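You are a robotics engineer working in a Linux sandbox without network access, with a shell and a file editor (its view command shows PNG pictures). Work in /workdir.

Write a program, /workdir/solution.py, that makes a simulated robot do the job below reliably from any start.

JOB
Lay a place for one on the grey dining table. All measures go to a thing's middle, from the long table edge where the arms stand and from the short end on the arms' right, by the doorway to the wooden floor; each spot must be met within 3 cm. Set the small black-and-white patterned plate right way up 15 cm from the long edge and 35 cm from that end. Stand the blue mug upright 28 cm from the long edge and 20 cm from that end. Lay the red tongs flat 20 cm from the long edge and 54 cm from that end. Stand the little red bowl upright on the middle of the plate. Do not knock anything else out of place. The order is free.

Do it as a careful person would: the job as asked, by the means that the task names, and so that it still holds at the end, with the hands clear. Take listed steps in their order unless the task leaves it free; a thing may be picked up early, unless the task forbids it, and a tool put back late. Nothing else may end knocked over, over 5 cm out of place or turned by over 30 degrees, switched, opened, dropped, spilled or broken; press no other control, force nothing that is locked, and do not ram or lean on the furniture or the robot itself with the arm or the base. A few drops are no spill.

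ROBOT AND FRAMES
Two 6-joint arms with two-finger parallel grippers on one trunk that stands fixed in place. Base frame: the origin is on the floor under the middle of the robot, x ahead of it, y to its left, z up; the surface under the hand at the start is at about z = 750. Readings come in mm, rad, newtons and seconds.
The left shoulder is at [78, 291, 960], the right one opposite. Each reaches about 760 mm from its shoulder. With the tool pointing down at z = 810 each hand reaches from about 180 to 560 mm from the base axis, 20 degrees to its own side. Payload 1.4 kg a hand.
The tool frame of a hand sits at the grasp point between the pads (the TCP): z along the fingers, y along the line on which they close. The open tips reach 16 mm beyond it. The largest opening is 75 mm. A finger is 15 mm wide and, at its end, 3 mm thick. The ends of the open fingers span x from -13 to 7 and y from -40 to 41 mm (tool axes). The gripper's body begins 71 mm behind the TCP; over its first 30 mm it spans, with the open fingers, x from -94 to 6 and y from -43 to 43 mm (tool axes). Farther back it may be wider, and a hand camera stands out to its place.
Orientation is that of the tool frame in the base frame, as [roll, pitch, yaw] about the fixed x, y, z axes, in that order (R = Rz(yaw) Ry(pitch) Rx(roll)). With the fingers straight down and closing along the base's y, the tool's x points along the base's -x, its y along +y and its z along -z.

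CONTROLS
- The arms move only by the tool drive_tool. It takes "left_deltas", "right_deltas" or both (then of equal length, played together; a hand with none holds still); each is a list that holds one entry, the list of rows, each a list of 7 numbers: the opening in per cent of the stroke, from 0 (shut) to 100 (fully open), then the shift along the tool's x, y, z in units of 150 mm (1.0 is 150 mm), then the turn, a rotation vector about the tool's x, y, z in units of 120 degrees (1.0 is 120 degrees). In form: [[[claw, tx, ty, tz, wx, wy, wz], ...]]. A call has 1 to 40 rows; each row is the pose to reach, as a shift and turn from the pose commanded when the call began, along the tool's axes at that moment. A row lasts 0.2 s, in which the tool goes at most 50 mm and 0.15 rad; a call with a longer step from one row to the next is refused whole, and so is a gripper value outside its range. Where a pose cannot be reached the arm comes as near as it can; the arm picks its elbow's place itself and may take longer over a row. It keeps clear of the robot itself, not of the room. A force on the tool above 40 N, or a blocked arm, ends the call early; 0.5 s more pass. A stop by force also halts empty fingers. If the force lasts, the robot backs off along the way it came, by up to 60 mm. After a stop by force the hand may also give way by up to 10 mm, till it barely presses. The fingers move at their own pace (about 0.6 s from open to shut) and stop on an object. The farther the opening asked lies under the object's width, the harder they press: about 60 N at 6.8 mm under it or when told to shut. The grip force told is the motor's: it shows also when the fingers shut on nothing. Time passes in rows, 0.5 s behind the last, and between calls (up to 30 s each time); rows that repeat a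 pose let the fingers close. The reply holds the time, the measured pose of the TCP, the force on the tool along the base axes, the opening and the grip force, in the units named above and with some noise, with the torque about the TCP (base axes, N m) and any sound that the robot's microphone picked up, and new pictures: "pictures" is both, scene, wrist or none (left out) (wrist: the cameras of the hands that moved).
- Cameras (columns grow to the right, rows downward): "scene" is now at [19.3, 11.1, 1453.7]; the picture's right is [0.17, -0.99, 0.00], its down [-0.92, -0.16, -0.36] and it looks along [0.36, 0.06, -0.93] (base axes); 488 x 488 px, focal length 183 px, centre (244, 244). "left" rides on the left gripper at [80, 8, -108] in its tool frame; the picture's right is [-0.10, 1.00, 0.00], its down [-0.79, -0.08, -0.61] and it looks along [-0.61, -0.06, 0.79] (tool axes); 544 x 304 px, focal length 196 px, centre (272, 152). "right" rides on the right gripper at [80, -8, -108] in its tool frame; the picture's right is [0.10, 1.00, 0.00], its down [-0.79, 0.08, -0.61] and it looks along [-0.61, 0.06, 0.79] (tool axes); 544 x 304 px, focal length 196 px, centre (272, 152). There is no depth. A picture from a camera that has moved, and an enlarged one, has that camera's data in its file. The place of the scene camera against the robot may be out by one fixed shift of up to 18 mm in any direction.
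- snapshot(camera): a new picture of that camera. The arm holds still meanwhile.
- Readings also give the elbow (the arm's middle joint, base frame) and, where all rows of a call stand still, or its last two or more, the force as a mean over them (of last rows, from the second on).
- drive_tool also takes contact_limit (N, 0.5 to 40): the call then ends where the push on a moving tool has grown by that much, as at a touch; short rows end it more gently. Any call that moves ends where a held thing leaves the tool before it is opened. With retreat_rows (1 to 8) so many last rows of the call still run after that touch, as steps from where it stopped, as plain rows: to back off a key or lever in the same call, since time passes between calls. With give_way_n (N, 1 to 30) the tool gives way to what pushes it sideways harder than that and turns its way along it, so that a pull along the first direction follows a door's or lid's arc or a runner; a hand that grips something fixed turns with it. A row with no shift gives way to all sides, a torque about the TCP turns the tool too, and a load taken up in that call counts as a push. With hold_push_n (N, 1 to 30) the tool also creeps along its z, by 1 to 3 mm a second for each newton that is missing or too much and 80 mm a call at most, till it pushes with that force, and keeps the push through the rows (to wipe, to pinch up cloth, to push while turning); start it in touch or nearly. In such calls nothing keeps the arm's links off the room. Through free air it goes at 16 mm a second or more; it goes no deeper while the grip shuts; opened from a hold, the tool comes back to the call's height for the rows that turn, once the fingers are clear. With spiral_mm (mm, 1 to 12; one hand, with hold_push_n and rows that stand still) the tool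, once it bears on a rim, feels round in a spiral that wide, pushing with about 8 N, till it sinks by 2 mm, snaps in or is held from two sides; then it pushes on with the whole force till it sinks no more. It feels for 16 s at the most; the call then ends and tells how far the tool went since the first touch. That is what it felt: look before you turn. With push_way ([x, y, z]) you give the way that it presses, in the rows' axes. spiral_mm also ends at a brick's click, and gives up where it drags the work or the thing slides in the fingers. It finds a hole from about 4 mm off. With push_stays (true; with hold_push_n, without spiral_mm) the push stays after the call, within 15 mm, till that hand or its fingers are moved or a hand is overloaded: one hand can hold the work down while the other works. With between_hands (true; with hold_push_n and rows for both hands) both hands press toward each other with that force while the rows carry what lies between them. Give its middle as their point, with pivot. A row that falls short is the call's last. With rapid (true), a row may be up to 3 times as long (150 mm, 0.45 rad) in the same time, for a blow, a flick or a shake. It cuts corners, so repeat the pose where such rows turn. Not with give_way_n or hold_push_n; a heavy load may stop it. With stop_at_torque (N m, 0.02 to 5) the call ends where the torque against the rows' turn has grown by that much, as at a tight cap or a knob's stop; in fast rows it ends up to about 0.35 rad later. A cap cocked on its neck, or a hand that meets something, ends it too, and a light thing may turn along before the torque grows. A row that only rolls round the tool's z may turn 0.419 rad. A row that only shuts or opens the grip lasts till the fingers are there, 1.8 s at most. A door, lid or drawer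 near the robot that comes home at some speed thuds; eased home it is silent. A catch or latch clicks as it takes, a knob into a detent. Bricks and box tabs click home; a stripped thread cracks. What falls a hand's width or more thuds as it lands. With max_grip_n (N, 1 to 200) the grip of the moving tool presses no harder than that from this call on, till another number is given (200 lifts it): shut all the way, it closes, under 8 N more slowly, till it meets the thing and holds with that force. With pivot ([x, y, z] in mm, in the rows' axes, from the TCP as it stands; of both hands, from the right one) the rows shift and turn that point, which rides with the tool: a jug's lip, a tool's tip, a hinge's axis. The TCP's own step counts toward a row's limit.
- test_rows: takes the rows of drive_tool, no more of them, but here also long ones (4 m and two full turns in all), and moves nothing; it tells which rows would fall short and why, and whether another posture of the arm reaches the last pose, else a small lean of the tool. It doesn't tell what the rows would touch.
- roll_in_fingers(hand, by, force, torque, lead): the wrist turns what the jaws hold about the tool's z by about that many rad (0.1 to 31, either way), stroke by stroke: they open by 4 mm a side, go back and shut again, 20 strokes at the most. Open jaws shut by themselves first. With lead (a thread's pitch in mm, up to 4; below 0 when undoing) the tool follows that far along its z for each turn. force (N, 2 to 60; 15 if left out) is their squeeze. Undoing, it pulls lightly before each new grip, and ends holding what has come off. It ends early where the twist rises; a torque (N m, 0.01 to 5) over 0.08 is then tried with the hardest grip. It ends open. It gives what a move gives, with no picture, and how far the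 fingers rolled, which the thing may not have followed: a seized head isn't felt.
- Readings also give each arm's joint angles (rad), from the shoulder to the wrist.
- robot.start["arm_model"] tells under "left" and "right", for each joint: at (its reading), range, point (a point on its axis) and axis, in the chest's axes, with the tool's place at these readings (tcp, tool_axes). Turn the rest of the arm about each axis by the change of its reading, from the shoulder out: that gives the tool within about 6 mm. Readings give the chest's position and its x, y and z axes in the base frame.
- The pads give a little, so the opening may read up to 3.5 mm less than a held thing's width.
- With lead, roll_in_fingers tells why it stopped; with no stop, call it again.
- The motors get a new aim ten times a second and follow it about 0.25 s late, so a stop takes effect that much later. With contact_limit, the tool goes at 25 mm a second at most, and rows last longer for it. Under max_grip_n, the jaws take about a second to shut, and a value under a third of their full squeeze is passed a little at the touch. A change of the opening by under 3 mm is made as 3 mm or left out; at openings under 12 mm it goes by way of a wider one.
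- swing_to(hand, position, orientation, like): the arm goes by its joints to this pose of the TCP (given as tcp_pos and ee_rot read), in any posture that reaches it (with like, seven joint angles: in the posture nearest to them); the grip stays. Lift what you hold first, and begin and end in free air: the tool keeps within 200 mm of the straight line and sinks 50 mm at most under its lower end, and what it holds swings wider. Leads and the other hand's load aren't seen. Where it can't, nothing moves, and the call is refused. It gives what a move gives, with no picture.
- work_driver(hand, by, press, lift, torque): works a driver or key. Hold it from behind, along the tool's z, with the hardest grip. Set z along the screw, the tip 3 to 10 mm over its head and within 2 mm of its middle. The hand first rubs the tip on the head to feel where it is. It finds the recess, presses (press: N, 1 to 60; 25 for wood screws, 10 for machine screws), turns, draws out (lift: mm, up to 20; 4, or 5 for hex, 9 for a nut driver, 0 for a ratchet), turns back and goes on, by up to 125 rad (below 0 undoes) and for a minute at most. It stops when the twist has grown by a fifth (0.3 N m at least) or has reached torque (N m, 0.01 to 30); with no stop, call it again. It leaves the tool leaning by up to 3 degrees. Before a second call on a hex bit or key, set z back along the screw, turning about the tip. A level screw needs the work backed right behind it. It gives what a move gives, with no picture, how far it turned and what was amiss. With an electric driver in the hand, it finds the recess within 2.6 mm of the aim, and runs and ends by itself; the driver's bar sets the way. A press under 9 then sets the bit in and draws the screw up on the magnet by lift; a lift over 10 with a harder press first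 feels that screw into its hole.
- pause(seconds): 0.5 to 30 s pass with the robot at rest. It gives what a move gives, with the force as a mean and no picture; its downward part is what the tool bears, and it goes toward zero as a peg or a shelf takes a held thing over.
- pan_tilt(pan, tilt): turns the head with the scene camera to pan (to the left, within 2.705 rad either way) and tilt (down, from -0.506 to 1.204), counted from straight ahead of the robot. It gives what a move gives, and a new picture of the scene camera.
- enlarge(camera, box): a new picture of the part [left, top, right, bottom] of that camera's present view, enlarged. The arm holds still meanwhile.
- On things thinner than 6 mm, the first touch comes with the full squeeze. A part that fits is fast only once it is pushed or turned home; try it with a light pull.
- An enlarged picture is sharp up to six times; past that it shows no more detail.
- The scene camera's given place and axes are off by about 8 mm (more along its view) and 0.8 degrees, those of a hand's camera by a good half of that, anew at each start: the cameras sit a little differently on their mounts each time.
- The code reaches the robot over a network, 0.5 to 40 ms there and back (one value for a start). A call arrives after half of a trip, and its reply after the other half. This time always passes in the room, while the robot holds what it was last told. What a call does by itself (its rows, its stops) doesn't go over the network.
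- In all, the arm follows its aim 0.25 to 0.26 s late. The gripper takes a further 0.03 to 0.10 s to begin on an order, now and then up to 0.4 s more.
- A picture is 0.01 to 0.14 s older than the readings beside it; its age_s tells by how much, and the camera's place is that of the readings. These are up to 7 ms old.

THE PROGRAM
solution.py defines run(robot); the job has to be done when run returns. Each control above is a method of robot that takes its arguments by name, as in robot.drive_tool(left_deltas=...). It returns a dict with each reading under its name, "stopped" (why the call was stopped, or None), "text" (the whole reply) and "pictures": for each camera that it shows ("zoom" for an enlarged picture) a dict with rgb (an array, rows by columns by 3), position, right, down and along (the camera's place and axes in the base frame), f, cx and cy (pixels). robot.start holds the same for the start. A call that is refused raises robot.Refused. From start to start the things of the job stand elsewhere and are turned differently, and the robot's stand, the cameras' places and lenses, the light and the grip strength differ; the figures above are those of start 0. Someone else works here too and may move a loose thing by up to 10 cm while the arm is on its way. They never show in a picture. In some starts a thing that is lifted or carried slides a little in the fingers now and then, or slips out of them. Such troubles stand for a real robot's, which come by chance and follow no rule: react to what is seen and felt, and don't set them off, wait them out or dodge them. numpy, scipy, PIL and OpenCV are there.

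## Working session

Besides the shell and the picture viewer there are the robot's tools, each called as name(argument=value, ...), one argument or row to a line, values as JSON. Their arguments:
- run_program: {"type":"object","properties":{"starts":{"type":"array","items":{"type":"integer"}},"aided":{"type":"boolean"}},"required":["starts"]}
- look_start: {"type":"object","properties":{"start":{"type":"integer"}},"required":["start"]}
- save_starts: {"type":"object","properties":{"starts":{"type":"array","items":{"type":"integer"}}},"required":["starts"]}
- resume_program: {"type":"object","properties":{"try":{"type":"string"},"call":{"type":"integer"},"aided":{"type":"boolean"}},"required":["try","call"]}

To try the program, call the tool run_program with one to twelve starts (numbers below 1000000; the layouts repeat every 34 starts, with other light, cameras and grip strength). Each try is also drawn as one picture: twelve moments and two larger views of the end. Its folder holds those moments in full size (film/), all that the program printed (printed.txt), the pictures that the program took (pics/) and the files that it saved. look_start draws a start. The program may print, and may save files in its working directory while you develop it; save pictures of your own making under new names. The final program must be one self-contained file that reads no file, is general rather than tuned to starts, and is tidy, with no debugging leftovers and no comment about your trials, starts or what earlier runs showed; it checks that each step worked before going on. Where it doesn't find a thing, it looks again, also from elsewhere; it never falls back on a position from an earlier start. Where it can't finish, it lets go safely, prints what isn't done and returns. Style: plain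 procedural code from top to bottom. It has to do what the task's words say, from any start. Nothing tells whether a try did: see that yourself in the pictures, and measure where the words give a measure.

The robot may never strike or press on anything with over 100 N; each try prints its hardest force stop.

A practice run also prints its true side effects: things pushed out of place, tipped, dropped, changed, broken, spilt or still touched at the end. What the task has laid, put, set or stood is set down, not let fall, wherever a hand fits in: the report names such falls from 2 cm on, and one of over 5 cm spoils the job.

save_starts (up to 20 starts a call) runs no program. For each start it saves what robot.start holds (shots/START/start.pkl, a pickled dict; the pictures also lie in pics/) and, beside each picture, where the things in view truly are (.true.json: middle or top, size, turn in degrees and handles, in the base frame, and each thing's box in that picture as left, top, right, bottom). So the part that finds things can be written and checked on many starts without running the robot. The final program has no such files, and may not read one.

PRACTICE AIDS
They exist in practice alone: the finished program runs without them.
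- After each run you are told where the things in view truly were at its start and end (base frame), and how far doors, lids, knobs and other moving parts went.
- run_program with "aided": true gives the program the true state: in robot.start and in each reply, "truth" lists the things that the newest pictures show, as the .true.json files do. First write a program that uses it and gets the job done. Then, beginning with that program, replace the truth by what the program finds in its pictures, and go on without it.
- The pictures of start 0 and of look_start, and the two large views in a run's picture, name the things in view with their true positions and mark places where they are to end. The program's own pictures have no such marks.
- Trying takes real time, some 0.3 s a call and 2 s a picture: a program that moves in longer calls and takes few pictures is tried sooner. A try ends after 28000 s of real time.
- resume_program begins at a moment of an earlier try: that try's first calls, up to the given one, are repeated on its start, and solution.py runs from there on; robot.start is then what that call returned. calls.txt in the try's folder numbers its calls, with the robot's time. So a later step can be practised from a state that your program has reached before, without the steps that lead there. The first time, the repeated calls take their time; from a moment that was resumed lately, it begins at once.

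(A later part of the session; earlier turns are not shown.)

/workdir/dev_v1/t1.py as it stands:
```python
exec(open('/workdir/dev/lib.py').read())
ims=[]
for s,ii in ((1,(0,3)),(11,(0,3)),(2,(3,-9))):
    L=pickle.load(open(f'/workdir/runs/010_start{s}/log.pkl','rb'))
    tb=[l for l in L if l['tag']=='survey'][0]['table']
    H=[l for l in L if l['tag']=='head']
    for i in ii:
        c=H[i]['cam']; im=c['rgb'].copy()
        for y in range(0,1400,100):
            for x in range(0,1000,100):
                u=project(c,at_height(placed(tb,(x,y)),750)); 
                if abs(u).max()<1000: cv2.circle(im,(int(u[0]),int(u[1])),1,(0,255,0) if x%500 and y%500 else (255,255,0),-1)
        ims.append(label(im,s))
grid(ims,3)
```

```bash
cd /workdir; cat dev/p3_arms.py dev/p5_job.py
```

```text
# ---------------------------------------------------------------- moving an arm

def new_arm(start, hand):
    """What is known of an arm: its readings, its command, and the errors of both."""
    errors = np.r_[np.radians([0, 0, 0.6, 0, 0, 0]), 0, 0, 0]
    spread = np.r_[np.radians([0.6, 0.3, 0.5, 1.6, 1.3, 2.0]), 10, 10, 4]
    q = read_joints(start, hand)
    return {"hand": hand, "q": q, "command": q, "way": np.zeros(6), "sag": np.zeros(6), "opening": STROKE,
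            "weight": 0.0, "load_at": np.zeros(3), "failed": [],
            "errors": errors, "cov": np.diag(spread ** 2), "shift": error_shift(hand, errors),
            "mount": find_mount(start, hand), "reply": start}


def pose_of(arm):
    return true_pose(arm["hand"], arm["q"], arm["errors"])


def drive(robot, arm, commands, opening=None, pictures="none"):
    """Send joint commands as rows. Returns why the arm was stopped, or None."""
    hand = arm["hand"]
    arm["opening"] = arm["opening"] if opening is None else opening
    for first in range(0, len(commands), 40):
        point, axes = forward(hand, arm["command"])
        poses = [forward(hand, q) for q in commands[first:first + 40]]
        rows = [[100 * arm["opening"] / STROKE, *axes.T @ (p - point) / 150, *turn_of(axes.T @ r) / np.radians(120)]
                for p, r in poses]
        try:
            reply = robot.drive_tool(**{hand + "_deltas": [np.array(rows).tolist()]}, pictures=pictures)
        except robot.Refused as refusal:
            return str(refusal)
        arm.update(reply=reply, q=read_joints(reply, hand), command=commands[first:first + 40][-1])
        if reply["stopped"] or "out of reach" in reply["text"]:
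            arm.update(command=arm["q"], way=np.zeros(6), sag=np.zeros(6))
            return reply["stopped"] or "the arm fell short"
    return None


def paced(hand, path, pace):
    """A joint path cut into rows of at most pace mm, easing in and out."""
    path = np.vstack([np.linspace(a, b, 2 + int(abs(b - a).max() / 0.03))[:-1] for a, b in zip(path, path[1:])] + [path[-1]])
    poses = [forward(hand, q) for q in path]
    steps = [max(np.linalg.norm(p - q), np.linalg.norm(turn_of(r.T @ s)) * 330, 1e-6) for (p, r), (q, s) in zip(poses, poses[1:])]
    length = np.r_[0, np.cumsum(steps)]
    count = int(length[-1] / pace) + 3
    speeds = np.minimum(np.minimum(np.arange(1, count + 1), np.arange(count, 0, -1)) / 3, 1)
    marks = np.cumsum(speeds) / speeds.sum() * length[-1]
    return np.stack([np.interp(marks, length, joint) for joint in path.T], 1)


def lead(arm, q, way):
    """How far each joint's command must lead it, against its friction and the load in the hand."""
    poses = [forward(arm["hand"], q + step) for step in np.vstack([np.zeros(6), 1e-3 * np.eye(6)])]
    heights = np.array([(point + axes @ arm["load_at"])[2] for point, axes in poses])
    return JOINT_FRICTION * way + arm["weight"] * (heights[1:] - heights[0]) * 1e3 / JOINT_STIFFNESS


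def follow(robot, arm, path, pace, free=True, opening=None):
    """Go along a joint path. In free air, what the arm still trails is learnt for the next move."""
    commands, last, way = [], arm["q"].copy(), arm["way"].copy()
    for q in paced(arm["hand"], [arm["q"], *path], pace):
        moving = abs(q - last) > 0.001
        way = np.clip(way + moving * np.sign(q - last), -1, 1)
        last = np.where(moving, q, last)
        commands.append(q + arm["sag"] + lead(arm, q, way))
    commands.append(commands[-1])
    arm["way"] = way
    stop = drive(robot, arm, limited(arm, commands), opening)
    if free and not stop:
        arm["sag"] = np.clip(arm["command"] - arm["q"] - lead(arm, arm["q"], way), -0.04, 0.04)
    return stop


def limited(arm, commands):
    """The commands, with further rows put in wherever a step would be too long."""
    rows = []
    for a, b in zip([arm["command"], *commands], commands):
        (p, r), (q, s) = forward(arm["hand"], a), forward(arm["hand"], b)
        steps = max(np.linalg.norm(p - q) / 46, np.linalg.norm(turn_of(r.T @ s)) / 0.14)
        rows.extend(np.linspace(a, b, 2 if steps < 1 else int(1.5 * steps) + 2)[1:])
    return rows


def straight(poses, step=10.0):
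    """Tool poses along straight lines through the given ones, without the first."""
    line = []
    for (p, r), (q, s) in zip(poses, poses[1:]):
        turn = turn_of(r.T @ s)
        count = 1 + int(max(np.linalg.norm(q - p), 200 * np.linalg.norm(turn)) / step)
        line += [(p + (q - p) * t, r @ rot_vec(turn * t)) for t in np.arange(1, count + 1) / count]
    return line


def reach(robot, arm, poses, pace, free=True):
    """Take the tool through true poses, as far as it gets. Returns why it didn't get there, or None."""
    path = [joints_for(arm, *pose, slack=0.05) for pose in straight([pose_of(arm), *poses])]
    stop = follow(robot, arm, [q for q in path if q is not None] or [arm["q"]], pace, free)
    return stop or ("it is out of reach" if path[-1] is None else None)


def settle(robot, arm, pose, tolerance):
    """Work off what the tool trails behind a pose. Returns what went wrong, or None."""
    for _ in range(3):
        if np.linalg.norm(pose_of(arm)[0] - pose[0]) < tolerance:
            break
        stop = reach(robot, arm, [pose], 8)
        if stop:
            return stop
    return "the hand is held up" if np.linalg.norm(pose_of(arm)[0] - pose[0]) > tolerance + 6 else None


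def set_fingers(robot, arm, opening):
    """Open or shut the fingers with the arm at rest."""
    drive(robot, arm, [arm["command"]] * 4, opening)


def holds(arm, name):
    least, most = HELD_GAPS[name]
    return arm["opening"] == 0 and least < arm["reply"][arm["hand"] + "_finger_gap"] < most


def turned_to(q):
    """The raised posture, swung toward where these joint angles lead."""
    return np.r_[q[0], RAISED[1:4], q[4:] * 0.5]


def park(robot, arm):
    """Raise the arm and swing it out of the head camera's view.

    Rows count from the robot's own last command, which a stop leaves unknown; swing_to makes it known again.
    """
    hand = arm["hand"]
    for _ in range(3):
        if not follow(robot, arm, [turned_to(arm["q"]), PARKED[hand]], 42, opening=STROKE):
            break
    point, axes = forward(hand, PARKED[hand])
    try:
        reply = robot.swing_to(hand=hand, position=point.tolist(), like=list(arm["reply"][hand + "_joint angles"]),
                               orientation=Rotation.from_matrix(axes).as_euler("xyz").tolist())
    except robot.Refused:
        return
    arm.update(reply=reply, q=read_joints(reply, hand), command=PARKED[hand])


# ---------------------------------------------------------------- the hand cameras

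def find_mount(start, hand):
    """The hand camera's place and axes in the tool frame, from the outline of the open fingers."""
    point, axes = read_pose(start, hand)
    picture = start["pictures"][hand]
    cam = prepared(moved(picture, axes.T, axes.T @ (picture["position"] - point)))
    corners = np.array([(-46.5, 40.5, -25), (-11.5, 38.7, 16), (5, 38, 16), (5, 41.1, 16), (5, 43.9, -2), (5, 51.5, -25)])
    outline = [segment(a * [1, side, 1], b * [1, side, 1], edge, count) for side, edge in ((1, "+dark"), (-1, "-dark"))
               for a, b, count in zip(corners, corners[1:], (16, 6, 2, 10, 12))]

    def shifted(x):
        return moved(cam, rot_vec(x[3:]), cam["position"] + x[:3])

    fit = fit_curves(lambda x: [(shifted(x), curve) for curve in outline], np.zeros(6),
                     [4, 4, 4, 0.006, 0.006, 0.006], (14, 8, 4, 2), tries=4)
    return {key: shifted(fit["x"])[key] for key in ("position", "right", "down", "along")}


def finger_points(opening):
    return [(FINGER + [0, opening / 2, 0]) * [1, side, 1] for side in (1, -1)]


def hand_picture(arm, reply):
    """A hand camera's picture, placed in the tool frame, with the gripper left out."""
    cam = dict(reply["pictures"][arm["hand"]], **arm["mount"], q=read_joints(reply, arm["hand"]))
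    body = np.array([(x, y, z) for x in (-94, 6) for y in (-52, 52) for z in (-62, -90)])
    parts = finger_points(reply[arm["hand"] + "_finger_gap"]) + [body]
    grown = [(project(cam, part)[:, None] + [(4, 4), (4, -4), (-4, 4), (-4, -4)]).reshape(-1, 2) for part in parts]
    return prepared(cam, [cv2.convexHull(np.int32(pixels)) for pixels in grown])


def look(robot, arm):
    """A new picture from the hand's camera, with the readings that go with it."""
    drive(robot, arm, [arm["command"]], pictures="wrist")
    return hand_picture(arm, arm["reply"])


def in_room(arm, cam, errors):
    """A hand camera's picture, placed in the base frame."""
    point, axes = true_pose(arm["hand"], cam["q"], errors)
    return moved(cam, axes, point + axes @ cam["position"])


def stands_level(thing):
    return thing[3] < TOP + PLATE_FLOOR + 1


def correct_arm(arm, cam, scene, tries):
    """Learn the arm's errors from where its camera sees the round things and the table's edges."""
    eye = in_room(arm, cam, arm["errors"])["position"]
    curves = [curve for name, thing in scene["things"].items() if name in RIMS and stands_level(thing)
              for curve in outline_curves(name, thing, eye)]
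    curves += table_curves(scene["table"])[:2]

    def model(errors):
        view = in_room(arm, cam, errors)
        return [(view, curve) for curve in curves]

    drift = np.diag(np.r_[np.radians([0.1, 0.1, 0.1, 0.3, 0.3, 0.3]), 1.5, 1.5, 1.2] ** 2)
    fit = fit_curves(model, arm["errors"], arm["cov"] + drift, (16, 8, 4, 2), tries)
    if fit["hits"].sum() >= 25 and fit["strain"] < 30:
        arm.update(errors=fit["x"], cov=fit["cov"], shift=error_shift(arm["hand"], fit["x"]))
    return in_room(arm, cam, arm["errors"])


# ---------------------------------------------------------------- surveying the table

def head_view(robot, scene, points):
    """An enlarged picture from the head that covers these points."""
    head = scene["head"]
    pixels = project(head, points)
    middle, half, size = (pixels.max(0) + pixels.min(0)) / 2, np.ptp(pixels, axis=0).max() / 2, len(head["rgb"])
    box = np.r_[np.clip(middle - half, 0, size - 20), np.clip(middle + half, 20, size)]
    picture = robot.enlarge(camera="scene", box=[int(v) for v in box])["pictures"]["zoom"]
    shelf = project(picture, at_height([(170, -430), (170, 430), (-60, 430), (-60, -430)], SHELF_HIGH[2]))
    return moved(prepared(picture, [shelf]), scene["tilt"], picture["position"] + scene["rise"] * UP)


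def survey_table(robot, arms):
    """Turn the head and measure the table; None if that fails in every head pose.

    The table's near edge shows only beside the left arm, and only when that is stretched forward.
    """
    for pan, tilt in HEAD_POSES:
        follow(robot, arms["left"], [np.array([-0.15, 0.55, 1.15, 1.2, 0, 0])], 42)
        scene = {"head": robot.pan_tilt(pan=pan, tilt=tilt)["pictures"]["scene"], "tilt": np.eye(3), "rise": 0.0}
        views = [head_view(robot, scene, at_height(corners, TOP))
                 for corners in ([(100, -900), (100, 1500), (1500, -900)], [(100, 500), (300, 1000), (100, 1000)])]
        park(robot, arms["left"])
        table = find_table(views + [head_view(robot, scene, WORK_AREA)])
        if table is not None:
            return dict(scene, table=table[:3], tilt=rot_vec([table[3], table[4], 0]), rise=table[5], things={})
    return None


def confirm_thing(cam, name, guess, things):
    """The thing, if this picture clearly shows it near the guess; else None."""
    thing = measure_thing(cam, name, guess, things, 0.45)
    if thing is not None and name == "mug":
        thing[2] = handle_direction(cam, thing)
    return thing


def find_from_head(robot, scene, name, guesses):
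    for guess in guesses:
        close = head_view(robot, scene, at_height(guess[:2] + [(-170, -170), (170, 170), (-170, 170)], TOP + 25))
        thing = confirm_thing(close, name, guess, scene["things"])
        if thing is not None:
            return thing
    return None


def find_from_hand(robot, arm, scene, name):
    """Swing a raised hand over the table and search its camera's pictures."""
    found = []
    for heading in (0.5, -0.2, -0.9) if arm["hand"] == "left" else (-0.2, 0.4, 0.9):
        if not found:
            follow(robot, arm, [RAISED + [heading, 0, 0, 0, 0, 0]], 42)
            view = correct_arm(arm, look(robot, arm), scene, 10)
            things = [confirm_thing(view, name, guess, scene["things"]) for guess in spot_thing(view, name, scene["table"])]
            found = [thing for thing in things if thing is not None]
    park(robot, arm)
    return found[0] if found else None


def survey_things(robot, arms, scene):
    """Find each thing anew, with both arms parked: where it should be, else anywhere, else with the hands' cameras."""
    expected, scene["things"], overview = scene["things"], {}, None
    for name in ORDER:
        thing = find_from_head(robot, scene, name, [expected[name]] if name in expected else [])
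        if thing is None:
            overview = overview or head_view(robot, scene, WORK_AREA)
            thing = find_from_head(robot, scene, name, spot_thing(overview, name, scene["table"]))
        if thing is not None:
            scene["things"][name] = thing
    for name in ORDER:
        for arm in arms.values():
            thing = None if name in scene["things"] else find_from_hand(robot, arm, scene, name)
            if thing is not None:
                scene["things"][name] = thing


# ---------------------------------------------------------------- doing a move

def sight(robot, arm, scene, name, guess, tries):
    """Correct the arm by its camera. Returns the thing as that shows it, or None if it isn't at the guess."""
    return measure_thing(correct_arm(arm, look(robot, arm), scene, tries), name, guess, scene["things"], 0.28)


def approach(robot, scene, plan):
    """Bring the open fingers round a thing, looking at it after each step. Returns what went wrong, or None."""
    arm, name, grip = plan["arm"], plan["name"], plan["grip"]
    stop = follow(robot, arm, way_down(arm, grip, plan["start"])[:2], 42, opening=grip["opening"])
    if stop:
        return stop
    correct_arm(arm, look(robot, arm), scene, 10)
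    for offset, pace, tolerance in zip((*grip["way"][::-1], np.zeros(3)), (20, 12, 10), (6, 3, 2.5)):
        stop = reach(robot, arm, [tool_at(grip, plan["start"], offset)], pace)
        if stop:
            return stop
        seen = sight(robot, arm, scene, name, plan["start"], 3)
        if seen is None:
            return "it is no longer there"
        if offset.any():
            plan["start"] = seen
        stop = settle(robot, arm, tool_at(grip, plan["start"], offset), tolerance)
        if stop:
            return stop
    return None


def lift(robot, plan):
    """Shut the fingers and lift the thing a little. Returns what went wrong, or None."""
    arm, name = plan["arm"], plan["name"]
    set_fingers(robot, arm, 0)
    if not holds(arm, name):
        return "the fingers missed it"
    point, axes = pose_of(arm)
    arm.update(weight=WEIGHTS[name], load_at=axes.T @ (at_height(plan["start"][:2], point[2]) - point), empty_sag=arm["sag"])
    return carry(robot, plan, [plan["start"]], 8)


def carry(robot, plan, places, pace):
    """Carry the thing over these places. Returns what went wrong, or None."""
    arm, name = plan["arm"], plan["name"]
    poses = [tool_at(plan["grip"], lifted(name, place)) for place in places]
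    stop = reach(robot, arm, poses, pace) or settle(robot, arm, poses[-1], 4)
    return stop or (None if holds(arm, name) else "it slipped out")


def nearest_free_place(plan, things):
    """The place on the route where the thing can be set down soonest."""
    name, hand_at = plan["name"], pose_of(plan["arm"])[0]
    free = [place for place in plan["route"] if side_gap(posts_of(name, place), posts_except(things, name)) > 0]
    return min([plan["start"], *free, plan["route"][-1]], key=lambda place: np.linalg.norm(tool_at(plan["grip"], place)[0] - hand_at))


def lower(robot, plan, place):
    """Lower the thing till the table takes its weight."""
    arm, grip = plan["arm"], plan["grip"]
    reach(robot, arm, [tool_at(grip, place, 2 * UP)], 5, free=False)
    arm.update(weight=0.0, sag=arm["empty_sag"])
    if holds(arm, plan["name"]):
        reach(robot, arm, [tool_at(grip, place, -2 * UP)], 5, free=False)


def let_go(robot, plan):
    """Open the fingers, back out along the grip's way and park the arm."""
    arm, grip = plan["arm"], plan["grip"]
    arm["weight"] = 0.0
    set_fingers(robot, arm, grip["opening"])
    point, axes = pose_of(arm)
    turn = axes @ grip["axes"].T
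    heading = rot_z(np.arctan2(turn[1, 0] - turn[0, 1], turn[0, 0] + turn[1, 1]))
    reach(robot, arm, [(point + heading @ offset, axes) for offset in grip["way"]], 12, free=False)
    high = joints_for(arm, point + heading @ grip["way"][-1] + 70 * UP, axes)
    if high is not None:
        follow(robot, arm, [high], 25)
    park(robot, arm)


def move_thing(robot, scene, plan):
    """Carry out a planned move; whatever happens, it ends with the hand empty and parked. Returns what went wrong."""
    arm, name = plan["arm"], plan["name"]
    trouble = approach(robot, scene, plan) or lift(robot, plan) or carry(robot, plan, plan["route"], 18)
    if holds(arm, name):
        place = nearest_free_place(plan, scene["things"]) if trouble else plan["route"][-1]
        if trouble:
            carry(robot, plan, [place], 10)
        lower(robot, plan, place)
        scene["things"][name] = place
    let_go(robot, plan)
    if trouble:
        arm["failed"].append(tool_at(plan["grip"], plan["start"]))
    return trouble


def run(robot):
    arms = {hand: new_arm(robot.start, hand) for hand in HANDS}
    park(robot, arms["right"])
    scene = survey_table(robot, arms)
    if scene is None:
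        print("Not done: the table's edges were not found, so nothing was moved.")
        return
    survey_things(robot, arms, scene)
    for arm in arms.values():
        correct_arm(arm, hand_picture(arm, robot.start), scene, 20)

    times_set = dict.fromkeys(ORDER, 0)
    allowed = dict.fromkeys(ORDER, GOOD_ENOUGH)
    for _ in range(MOST_MOVES):
        for name in ORDER:
            if miss_of(scene, name) <= GOOD_ENOUGH or times_set[name] >= 2:
                allowed[name] = STILL_GOOD
        plan = next_plan(arms, scene, [name for name in ORDER if miss_of(scene, name) > allowed[name]])
        if plan is None:
            break
        name = plan["name"]
        trouble = move_thing(robot, scene, plan)
        print(f"{name}: {trouble or 'set down'}")
        times_set[name] += not trouble and miss_of(scene, name) <= GOOD_ENOUGH
        survey_things(robot, arms, scene)

    misses = {name: miss_of(scene, name) for name in ORDER}
    undone = [f"{name} " + (f"is {miss:.0f} mm from its spot" if miss < np.inf else "or its spot was not found")
              for name, miss in misses.items() if miss > STILL_GOOD]
    if undone:
        print("Not done:", "; ".join(undone))
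    else:
        print("Done. Millimetres off:", ", ".join(f"{name} {miss:.0f}" for name, miss in misses.items()))
```

```bash
cd /workdir; cat dev/p4_plans.py; cat dev/debug.py dev/x2.py; cat dev/lib.py; cat dev/t2.py
```

```text
# ---------------------------------------------------------------- planning a move

def posts_of(name, thing):
    """Upright cylinders (x, y, radius, top) that enclose a thing."""
    if name == "tongs":
        posts = [(x, 0, max(12, 26 + 0.107 * x), 30) for x in range(-138, 120, 20)]
    else:
        posts = [(0, 0, RIMS[name][0] + 2, RIMS[name][1])] + [(52, 0, 10, 88), (66, 0, 11, 88)] * (name == "mug")
    posts = np.array(posts, float)
    return np.c_[placed(thing, posts[:, :2]), posts[:, 2], posts[:, 3] + thing[3]]


def posts_except(things, *names):
    return np.vstack([np.zeros((0, 4))] + [posts_of(name, thing) for name, thing in things.items() if name not in names])


def arm_balls(arm, q, opening):
    """Balls (x, y, z, radius) that enclose the arm and the hand, and points on the fingers."""
    (elbow, _), (wrist, wrist_axes), (point, axes) = arm_frames(arm["hand"], q + arm["errors"][:6])
    links = [*np.linspace(elbow, wrist, 6), wrist + wrist_axes @ [-45, 0, 74], wrist + wrist_axes @ [-45, 0, 35]]
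    centres = np.vstack([point + HAND_BALLS[:, :3] @ axes.T, links]) + arm["shift"]
    fingers = point + np.vstack(finger_points(opening)) @ axes.T + arm["shift"]
    return np.c_[centres, np.r_[HAND_BALLS[:, 3], [38] * 6, 32, 25]], np.c_[fingers, np.full(len(fingers), 2)]


def ball_gap(balls, posts):
    """The least gap between balls and posts."""
    beside = np.linalg.norm(balls[:, None, :2] - posts[:, :2], axis=-1) - posts[:, 2]
    above = balls[:, 2:3] - posts[:, 3]
    gaps = np.where((beside > 0) & (above > 0), np.hypot(beside, above), np.maximum(beside, above))
    return (gaps - balls[:, 3:]).min(initial=999)


def side_gap(posts, others):
    """The least gap, seen from above, between two sets of posts."""
    return (np.linalg.norm(posts[:, None, :2] - others[:, :2], axis=-1) - posts[:, 2:3] - others[:, 2]).min(initial=999)


def own_gap(arm, q, balls):
    """How far the hand stays from the margins that the robot keeps round its shelf and its upper arm."""
    centres, radii, shoulder = balls[:, :3] - arm["errors"][6:], balls[:, 3], SHOULDERS[arm["hand"]]
    from_shelf = np.linalg.norm(np.maximum(np.maximum(SHELF_LOW - centres, centres - SHELF_HIGH), 0), axis=1) - radii
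    column = np.vstack([np.linspace(shoulder - 65 * UP, shoulder, 3), np.linspace(shoulder, arm_frames(arm["hand"], q)[0][0], 8)])
    from_column = np.linalg.norm(centres[:, None] - column, axis=-1).min(1) - radii
    return min(from_shelf.min() - 20, from_column[:len(HAND_BALLS)].min() - 48)


def arm_gap(arm, q, opening, others, handled):
    """How far the arm stays from the robot, the table and the things. The fingers may touch the handled thing."""
    body, fingers = arm_balls(arm, q, opening)
    balls = np.vstack([body, fingers])
    mug_handle = handled[1:] if len(handled) == 3 else handled[:0]
    return min(ball_gap(balls, others), ball_gap(body, handled), ball_gap(fingers, mug_handle),
               own_gap(arm, q, balls), (body[:, 2] - body[:, 3]).min() - TOP + 8)


def thing_gap(name, place, things):
    """How far a thing at this place is from the others, and from the shelf if it is too tall for it."""
    posts = posts_of(name, place)
    to_shelf = (posts[:, 0] - posts[:, 2]).min() - SHELF_HIGH[0] if name == "mug" else 999
    return min(side_gap(posts, posts_except(things, name, "plate" if name == "bowl" else None)), to_shelf)


def dipped(axes, depth):
    """The TCP's offset from a point at which the fingers are to dip by depth, evenly on both sides of it."""
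    corners = np.array([(5, 0, -50), (5, 0, 16), (-11.5, 0, 16), (-62, 0, -45)])
    outline = np.vstack([np.linspace(a, b, 30) for a, b in zip(corners, corners[1:])]) @ axes.T
    level = outline[:, 2].min() + depth
    ahead = np.cross(axes[:, 1], UP)
    span = outline[outline[:, 2] < level] @ ahead
    return -ahead * (span.min() + span.max()) / 2 - level * UP


def grips_for(name):
    """Ways to take a thing, in its own frame: the tool's pose, the opening, the way out and a cost.

    The plate is taken by its rim, one finger sliding in under it; the tongs across both legs;
    the mug and the bowl, which are wider than the stroke, by their wall.
    """
    grips = []
    if name == "plate":
        for heading in np.radians(np.arange(0, 360, 6)):
            for side in (1, -1):
                axes, ahead = tool_axes(heading, np.radians(65), side * np.pi / 2), rot_z(heading)[:, 0]
                lower_tip = axes @ [-7, -np.sign(axes[2, 1]) * 16, 16]
                grips.append({"point": -ahead * (RIMS[name][0] - 16) + 0.5 * UP - lower_tip, "axes": axes, "opening": 26,
                              "way": [-ahead * 32, -ahead * 32 + 40 * UP], "cost": 0})
    elif name == "tongs":
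        for along, opening, cost in ((-32, 68, 0), (5, 75, 8), (-65, 56, 8)):
            for heading in (0, np.pi):
                for lean in (-30, -15, 0, 15, 30, 45):
                    axes = tool_axes(heading, np.radians(lean))
                    grips.append({"point": np.array([along, 0, 28]) + dipped(axes, 22), "axes": axes, "opening": opening,
                                  "way": [34 * UP, 65 * UP], "cost": cost + abs(lean - 8) * 0.3})
    else:
        radius, height, _ = RIMS[name]
        for lean, depth in ((0, 21), (15, 21), (30, 21), (45, 21), (52, 20), (57, 17), (61, 14)):
            offset = dipped(tool_axes(0, np.radians(lean)), depth + 3 * (name == "mug"))
            for heading in np.radians(np.arange(0, 360, 15)):
                for side in (1, -1):
                    point = rot_z(heading) @ (offset + [0, side * (radius - 1), height])
                    grips.append({"point": point, "axes": tool_axes(heading, np.radians(lean)), "opening": 40,
                                  "way": [32 * UP, 60 * UP], "cost": abs(lean - 10) * 0.3})
    return grips


def tool_at(grip, thing, offset=(0, 0, 0)):
    """The tool's pose for a grip on a thing at this place; the offset is in the thing's axes."""
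    turn = rot_z(thing[2])
    return at_height(thing[:2], thing[3]) + turn @ (grip["point"] + offset), turn @ grip["axes"]


def lifted(name, place):
    return np.r_[place[:3], TOP + CARRY_HEIGHTS[name]]


def stand_worth(arm, grip, name, place, others):
    """How well the hand can come to a thing at this place: well clear, off the joints' ends, not twisted."""
    worths = []
    for offset in (np.zeros(3), *grip["way"]):
        q = joints_for(arm, *tool_at(grip, place, offset))
        gap = -1 if q is None else arm_gap(arm, q, grip["opening"], others, posts_of(name, place))
        if gap < LEAST_GAP:
            return -np.inf
        leeway = np.minimum(q - JOINTS_LOW, JOINTS_HIGH - q).min()
        worths.append(min(gap, 30) + 60 * min(leeway, 0.25) - 3 * abs(q[4]) - abs(q[5]))
    return min(worths) - grip["cost"]


def times_failed(arm, point, axes):
    """How often a grip much like this one has gone wrong."""
    return sum(np.linalg.norm(point - p) < 25 and np.linalg.norm(turn_of(axes.T @ r)) < 0.3 for p, r in arm["failed"])


def way_down(arm, grip, place):
    """Joint path from the raised posture, by a place high over a thing, to where the hand hovers before it."""
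    hover = joints_for(arm, *tool_at(grip, place, grip["way"][-1]), slack=0.2)
    high = joints_for(arm, *tool_at(grip, place, grip["way"][-1] + 70 * UP))
    return [turned_to(hover), 0.6 * hover + 0.4 * turned_to(hover) if high is None else high, hover]


def postures_down(arm, grip, place):
    path = way_down(arm, grip, place)
    return [q for a, b in zip(path, path[1:]) for q in np.linspace(a, b, 6)]


def carry_route(arm, grip, name, goal, things):
    """Places through which a thing can be carried low over the table, or None."""
    start, others = things[name], posts_except(things, name)
    across = rot_z(np.pi / 2)[:2, :2] @ (goal - start)[:2] / max(np.linalg.norm((goal - start)[:2]), 1)
    detours = [(0.5, 0)] + [(t, side * far) for far in (50, 100, 160, 230) for t in (0.5, 0.15, 0.85) for side in (1, -1)]
    at_ends = min(thing_gap(name, place, things) for place in (start, goal))
    for wanted in (20, LEAST_GAP):
        for t, far in detours:
            via = start + (goal - start) * t + np.r_[across * far, 0, 0]
            route = np.vstack([np.linspace(a, b, 2 + int(np.linalg.norm((b - a)[:3] * [1, 1, 120]) / 20))[1:]
                               for a, b in ((start, via), (via, goal))])
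            for place in (lifted(name, place) for place in route):
                q = joints_for(arm, *tool_at(grip, place))
                if (q is None or thing_gap(name, place, things) < min(wanted, at_ends - 1)
                        or arm_gap(arm, q, 10, others, others[:0]) < min(wanted, 12)):
                    break
            else:
                return route
    return None


def plan_move(arms, things, name, goals):
    """The best way to bring a thing to one of the goals (x, y, yaw, foot height), or None."""
    thing, others = things[name], posts_except(things, name)
    goals = [goal for goal in goals if thing_gap(name, goal, things) > LEAST_GAP]
    if not goals or (name == "plate" and bowl_on_plate(things)):
        return None
    options = []
    for arm in arms.values():
        picks = [(stand_worth(arm, grip, name, thing, others) - 12 * times_failed(arm, *tool_at(grip, thing)), grip)
                 for grip in grips_for(name)]
        for pick, grip in sorted(picks, key=lambda pick: -pick[0])[:16]:
            for goal in goals if pick > -np.inf else ():
                turn = wrapped(goal[2] - thing[2])
                value = pick + stand_worth(arm, grip, name, goal, others)
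                value -= 5 * abs(turn) + 0.05 * np.linalg.norm((goal - thing)[:2])
                if value > -np.inf:
                    options.append((value, arm, grip, np.r_[goal[:2], thing[2] + turn, goal[3]]))
    for value, arm, grip, goal in sorted(options, key=lambda option: -option[0])[:40]:
        clear = all(arm_gap(arm, q, grip["opening"], np.vstack([others, posts_of(name, place)]), others[:0]) >= LEAST_GAP
                    for place in (thing, goal) for q in postures_down(arm, grip, place))
        route = carry_route(arm, grip, name, goal, things) if clear else None
        if route is not None:
            return {"name": name, "arm": arm, "grip": grip, "start": thing, "route": route, "value": value}
    return None


def room_taken(plan):
    """The balls that the arm and the posts that the thing sweep in a move."""
    arm, grip, name, places = plan["arm"], plan["grip"], plan["name"], [plan["start"], *plan["route"]]
    postures = [joints_for(arm, *tool_at(grip, lifted(name, place)), slack=0.2) for place in places]
    for place in (places[0], places[-1]):
        postures += postures_down(arm, grip, place) + [joints_for(arm, *tool_at(grip, place, at)) for at in (0, grip["way"][0])]
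    balls = [part for q in postures if q is not None for part in arm_balls(arm, q, grip["opening"])]
    return np.vstack(balls), np.vstack([posts_of(name, place) for place in places])


def bowl_on_plate(things):
    return {"bowl", "plate"} <= set(things) and np.linalg.norm((things["bowl"] - things["plate"])[:2]) < 105


def spot_of(scene, name):
    """Where a thing's middle belongs."""
    return scene["things"]["plate"][:2] if name == "bowl" else placed(scene["table"], SPOTS[name])


def goals_of(scene, name):
    """The places that put a thing's middle on its spot. The tongs lie about square to the table's edge."""
    degrees = (0, 180, -15, 15, 165, 195) if name == "tongs" else np.arange(0, 360, 6 if name == "plate" else 15)
    foot = TOP + PLATE_FLOOR * (name == "bowl")
    return [np.r_[spot_of(scene, name) - placed((0, 0, yaw), MIDDLES[name]), yaw, foot]
            for yaw in scene["table"][2] + np.radians(degrees)]


def miss_of(scene, name):
    """How far a thing is from its spot."""
    things = scene["things"]
    if name not in things or (name == "bowl" and "plate" not in things):
        return np.inf
    return np.linalg.norm(placed(things[name], MIDDLES[name]) - spot_of(scene, name))


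def free_places(scene, name, turns):
    """Places where a thing could stand for a while, well away from the others; the nearest come first."""
    thing, others = scene["things"][name], posts_except(scene["things"], name)
    spots = placed(scene["table"], grid_over((130, 100), (450, 900), 45).reshape(-1, 2))
    spots = spots[np.argsort(np.linalg.norm(spots - thing[:2], axis=1))]
    places = [np.r_[spot, thing[2] + turn, TOP] for spot in spots for turn in turns]
    return [place for place in places if side_gap(posts_of(name, place), others) > 25]


def out_of_room(name, place, room):
    return min(ball_gap(room[0], posts_of(name, place)), side_gap(room[1], posts_of(name, place))) > 30


def plan_aside(arms, scene, name, room):
    """A move that takes a thing out of the room that another move needs: to its own spot, or else to a free one."""
    things = scene["things"]
    if out_of_room(name, things[name], room):
        return None
    for goals in ([] if name == "bowl" else goals_of(scene, name), free_places(scene, name, (0, 0.4, -0.4))):
        plan = plan_move(arms, things, name, [goal for goal in goals if out_of_room(name, goal, room)][:60])
        if plan:
            return plan
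    return None


def plan_directly(arms, scene, name):
    return plan_move(arms, scene["things"], name, goals_of(scene, name))


def plan_making_room(arms, scene, name):
    """A move of another thing that stands in this one's way."""
    things = scene["things"]
    others = [other for other in ("tongs", "mug", "bowl", "plate") if other in things and other != name]
    for hindering in (group for count in (1, 2, 3) for group in combinations(others, count)):
        rest = {key: thing for key, thing in things.items() if key not in hindering}
        wanted = plan_move(arms, rest, name, goals_of(scene, name))
        for other in hindering if wanted else ():
            plan = plan_aside(arms, scene, other, room_taken(wanted))
            if plan:
                return plan
    return None


def plan_halfway(arms, scene, name):
    """A move to a free place from which another grip, or the other arm, can take the thing to its spot."""
    things, spot = scene["things"], spot_of(scene, name)
    places = free_places(scene, name, (0, 0.6, -0.6))
    places.sort(key=lambda place: np.linalg.norm(place[:2] - (spot + things[name][:2]) / 2))
    for place in places[:150:5]:
        plan = plan_move(arms, things, name, [place])
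        if plan and plan_move(arms, dict(things, **{name: place}), name, goals_of(scene, name)):
            return plan
    return None


def next_plan(arms, scene, undone):
    """The next move toward bringing these things to their spots, or None if there is none."""
    for name in undone:
        if miss_of(scene, name) < np.inf and not (name == "bowl" and "plate" in undone):
            for planner in (plan_directly, plan_making_room, plan_halfway):
                plan = planner(arms, scene, name)
                if plan:
                    return plan
    return None




# ================================================================ development only
import pickle
np.set_printoptions(precision=1, suppress=True, linewidth=200)
LOG = []
_NAMES = {'plate': 'side plate', 'bowl': 'ramekin', 'mug': 'mug', 'tongs': 'tongs'}
_STATE = {'truth': {}}


def _wrap(name, after):
    inner = globals()[name]

    def outer(*a, **k):
        r = inner(*a, **k)
        after(r, *a, **k)
        return r
    globals()[name] = outer


def _light(cam):
    return {k: cam[k] for k in ('rgb', 'position', 'right', 'down', 'along', 'f', 'cx', 'cy', 'clear', 'q') if k in cam}


def _tr(reply):
    for t in reply.get('truth') or []:
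        _STATE['truth'][t['name']] = t


def _drive(r, robot, arm, commands, opening=None, *a, **o):
    rep, h = arm['reply'], arm['hand']
    p, R = pose_of(arm)
    print(f"   drive {h[0]} t={rep['time']:.1f} n={len(commands)} tcp={p} lag={np.degrees(commands[-1] - arm['q'])} F={np.array(rep[h + '_ft_force'])} gap={rep[h + '_finger_gap']} gf={rep[h + '_grip_force']}", o or '', ('STOP ' + str(r)) if r else '')
    extra = [l for l in rep['text'].splitlines() if not l.startswith(('left_', 'right_', 'time', 'chest', 'head', 'truth'))]
    if extra and (r or any('sound' in l or 'heard' in l for l in extra)):
        print('     text:', ' / '.join(extra)[:400])


def _look(r, robot, arm):
    LOG.append(dict(tag='look', hand=arm['hand'], q=arm['q'].copy(), errors=arm['errors'].copy(), cov=arm['cov'].copy(), cam=_light(r), gap=arm['reply'][arm['hand'] + '_finger_gap']))
    print('  look', len(LOG) - 1)


def _correct(r, arm, cam, scene, *a, **k):
    print('  errors', arm['hand'][0], np.degrees(arm['errors'][:6]), arm['errors'][6:], 'hits', _STATE['fit']['hits'], 'of', _STATE['fit']['seen'], 'strain %.1f' % _STATE['fit']['strain'], 'tcp', pose_of(arm)[0])
    LOG.append(dict(tag='corrected', hand=arm['hand'], cam=_light(r), table=scene['table'], things=dict(scene['things'])))


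def _survey(r, robot, arms, scene, *a, **k):
    print('survey', {n: np.r_[within(scene['table'], placed(t, MIDDLES[n])), np.degrees(t[2])] for n, t in scene['things'].items()})
    LOG.append(dict(tag='survey', table=scene['table'], things=dict(scene['things'])))


def _plan(p, arms, scene, *a, **k):
    if p:
        name, things = p['name'], scene['things']
        z = p['grip']['axes'][:, 2]
        print(f"PLAN {name} {p['arm']['hand']} lean {np.degrees(np.arccos(-z[2])):.0f} from {things[name]} to {p['route'][-1]} n={len(p['route'])}")


_wrap('drive', _drive)
_wrap('look', _look)
_wrap('fit_curves', lambda r, *a, **k: _STATE.update(fit=r))
_wrap('correct_arm', _correct)
_wrap('survey_things', _survey)
_wrap('next_plan', _plan)
_wrap('head_view', lambda r, *a, **k: LOG.append(dict(tag='head', cam=_light(r))))
_wrap('sight', lambda r, robot, arm, scene, name, *a, **k: print('  sight', name, None if r is None else r - scene['things'][name], _STATE['fit']['hits'].sum(), _STATE['fit']['seen'].sum()))
_wrap('park', lambda r, robot, arm: print('   parked', arm['hand'][0], np.degrees(arm['command'] - arm['q']), 'sag', np.degrees(arm['sag'])))
_wrap('find_from_hand', lambda r, robot, arm, scene, name: print('NOTE hand search', arm['hand'], name, r))
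_run = run


_OUT = []
_print = print


def print(*a, **k):
    _OUT.append(' '.join(str(x) for x in a))


def run(robot):
    try:
        _run(robot)
    finally:
        open('trace.txt', 'w').write('\n'.join(_OUT) + '\n')
        _print(' | '.join(l[:150].replace('RESULT ', '') for l in _OUT if l.startswith(('plate:', 'mug:', 'bowl:', 'tongs:', 'Not done', 'Done', 'NOTE'))))
        pickle.dump(LOG, open('log.pkl', 'wb'))

_move_thing = move_thing
_DROPPED = []


def move_thing(robot, scene, plan):
    if plan["name"] != "bowl" or _DROPPED:
        return _move_thing(robot, scene, plan)
    far = {0: 35, 1: 50, 2: 65, 3: 80, 4: 95, 5: 110}[int(abs(robot.start["right_tcp_pos"][0]) * 10) % 6]
    goal = plan["route"][-1]
    d = (plan["start"] - goal)[:2]
    plan["route"] = np.linspace(plan["start"], goal + np.r_[d / np.linalg.norm(d) * far, 0, 0], 12)[1:]
    trouble = approach(robot, scene, plan) or lift(robot, plan) or carry(robot, plan, plan["route"], 18)
    if not trouble:
        _DROPPED.append(1)
        print("NOTE dropped at", far)
    let_go(robot, plan)
    return trouble or "dropped"
import pickle,time,json,glob
for f in ('p1_geometry','p2_pictures','p3_arms','p4_plans'): exec(compile(open(f'/workdir/dev/{f}.py').read(),f,'exec'))
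exec(open('/workdir/dev/vis.py').read().split('def top')[0].split('def ground')[0].replace('def project','def _p'))
np.set_printoptions(precision=1,suppress=True,linewidth=170)
NAMES={'plate':'side plate','bowl':'ramekin','mug':'mug','tongs':'tongs'}
def grid(ims,n,path='/workdir/pics/a.png'):
    from PIL import Image
    h=max(i.shape[0] for i in ims);w=max(i.shape[1] for i in ims)
    M=np.zeros((h*((len(ims)+n-1)//n),w*n,3),np.uint8)
    for k,i in enumerate(ims): M[k//n*h:k//n*h+i.shape[0],k%n*w:k%n*w+i.shape[1]]=i if i.ndim==3 else i[...,None]
    Image.fromarray(M).save(path)
def label(im,t):
    im=np.ascontiguousarray(im).copy(); cv2.putText(im,str(t),(3,14),0,0.45,(255,255,0),1); return im
def draw(im,c,P,col=(0,255,0)):
    for u in project(c,P):
        if abs(u).max()<3000: cv2.circle(im,(int(u[0]),int(u[1])),0,col,-1)
def true_scene(s):
    T={}
    for f in glob.glob(f'/workdir/shots/{s}/pics/*.true.json'):
        d=json.load(open(f)); d=d if isinstance(d,list) else d.get('things',d)
        for t in d: T[t['name']]=t
    return scene_of(T)
def scene_of(T):
    tb=np.r_[np.array(T['dining table']['centre'][:2])-[467.5,680],0]
    th={n:np.r_[np.array(T[m]['centre'][:2])-{'mug':(17.9,0),'tongs':(0,14)}.get(n,(0,0)),0,750.] for n,m in NAMES.items() if m in T}
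    return dict(table=tb,things=th)
def plain_arms():
    return {h:dict(hand=h,errors=np.zeros(9),shift=np.zeros(3),failed=[]) for h in HANDS}
def describe(p):
    g=p['grip'];a=g['axes'];z=a[:,2]; d=p['route'][-1]
    return f"{p['name']}:{p['arm']['hand'][0]} lean{np.degrees(np.arccos(-z[2])):.0f} y{np.degrees(np.arctan2(a[1,1],a[0,1]))-90:.0f} turn{np.degrees(d[2]):.0f} n{len(p['route'])}"
exec(open('/workdir/dev/lib.py').read())
def prep(c):
    p=prepared(c); p['clear']=c['clear']; return p
for name in ('bowl','plate'):
  R=[]
  for f in sorted(glob.glob('/workdir/runs/014_start*')):
    L=pickle.load(open(f+'/log.pkl','rb')); sv=[l for l in L if l['tag']=='survey']; tb=sv[0]['table']; th=sv[0]['things']
    for i in range(3,8):
        c=prep(L[i]['cam'])
        for k,g in enumerate(spot_thing(c,name,tb)):
            if np.linalg.norm(g[:2]-th[name][:2])<30: continue
            measure_rim(c,name,g,0.45); h,x=STAT[-1]
            R.append((h,i,*within(tb,x[:2]),*x[2:]))
  R=np.array(R); np.set_printoptions(precision=2); print(name,'false',R[np.argsort(-R[:,0])][:4])
```

```bash
cd /workdir; ls runs | tail -20; ls runs/015_start24 runs/015_start24/pics | head -30; grep -n "survey\|NOTE" runs/015_start24/trace.txt | tail; cat dev/t1.py
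```

```text
013_start21
013_start24
014_start39
014_start42
014_start48
014_start49
014_start50
014_start51
014_start53
014_start57
014_start59
014_start63
014_start64
014_start67
015_start24
015_start48
015_start51
015_start57
015_start59
015_start7
runs/015_start24:
calls.txt
film
film.png
log.pkl
pics
printed.txt
solution.py
trace.txt

runs/015_start24/pics:
000_left.json
000_left.png
000_right.json
000_right.png
000_scene.json
000_scene.png
005_scene.json
005_scene.png
006_zoom.json
006_zoom.png
007_zoom.json
007_zoom.png
010_zoom.json
010_zoom.png
011_zoom.json
011_zoom.png
012_zoom.json
012_zoom.png
013_zoom.json
40:survey {'plate': array([148.9, 348.5, -17.8]), 'tongs': array([341.2, 676.1,   0. ]), 'mug': array([218.2, 150.3,   0. ]), 'bowl': array([447. , 373.3,   0. ])}
73:survey {'plate': array([148.9, 348.6, -17.8]), 'tongs': array([197.9, 541. ,   1.2]), 'mug': array([218.3, 150.2,   0. ]), 'bowl': array([447. , 373.3,   0. ])}
106:survey {'plate': array([148.9, 348.6, -17.8]), 'tongs': array([196.9, 540. ,   1.2]), 'mug': array([263.9, 189.5,  -4. ]), 'bowl': array([447.1, 373.4,   0. ])}
139:survey {'plate': array([148.9, 348.6, -17.8]), 'tongs': array([197.9, 541. ,   1.2]), 'mug': array([279.5, 197.2,  -4. ]), 'bowl': array([447. , 373.3,   0. ])}
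176:survey {'plate': array([148.9, 348.6, -17.8]), 'tongs': array([197.9, 541. ,   1.2]), 'mug': array([279.6, 197.1,  -4. ]), 'bowl': array([376.8, 375.5,   0. ])}
193:survey {'plate': array([148.9, 348.6, -17.8]), 'tongs': array([196.9, 540. ,   1.2]), 'mug': array([279.6, 197.2,  -4. ]), 'bowl': array([323.9, 391.8,   0. ])}
219:NOTE dropped at 65
241:NOTE hand search left bowl None
256:NOTE hand search right bowl None
257:survey {'plate': array([148.7, 348.9, -17.8]), 'tongs': array([197.9, 541. ,   1.2]), 'mug': array([279.6, 197.1,  -4. ])}
exec(open('/workdir/dev/lib.py').read())
def prep(c):
    p=prepared(c); p['clear']=c['clear']; return p
np.set_printoptions(precision=2)
TRUE={51:((319,-43),(428,-29)),57:((371,-43),(459,-43)),59:((318,-97),(417,-120)),24:((368,-42),(412,-34)),7:((326,-33),(422,-48))}
for s,i in ((51,69),(57,90),(59,58),(24,97),(7,58)):
    L=pickle.load(open(f'/workdir/runs/015_start{s}/log.pkl','rb')); sv=[l for l in L[:i] if l['tag']=='survey'][-1]
    c=prep(L[i]['cam']); t0=time.time(); pl=measure_thing(c,'plate',sv['things']['plate'],{},0.45); print(s,'plate',pl,STAT[-1])
    ov=[prep(l['cam']) for l in L[i:] if l['tag']=='head' and l['cam']['f']<400][0]
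    for g in spot_thing(ov,'bowl',sv['table'])[:2]:
        b=measure_thing(c,'bowl',g,{'plate':pl},0.45); print('   ',g[:2],b,STAT[-1],None if b is None else (b-pl)[:2],np.diff(TRUE[s],axis=0)[0],round(time.time()-t0,1))
```

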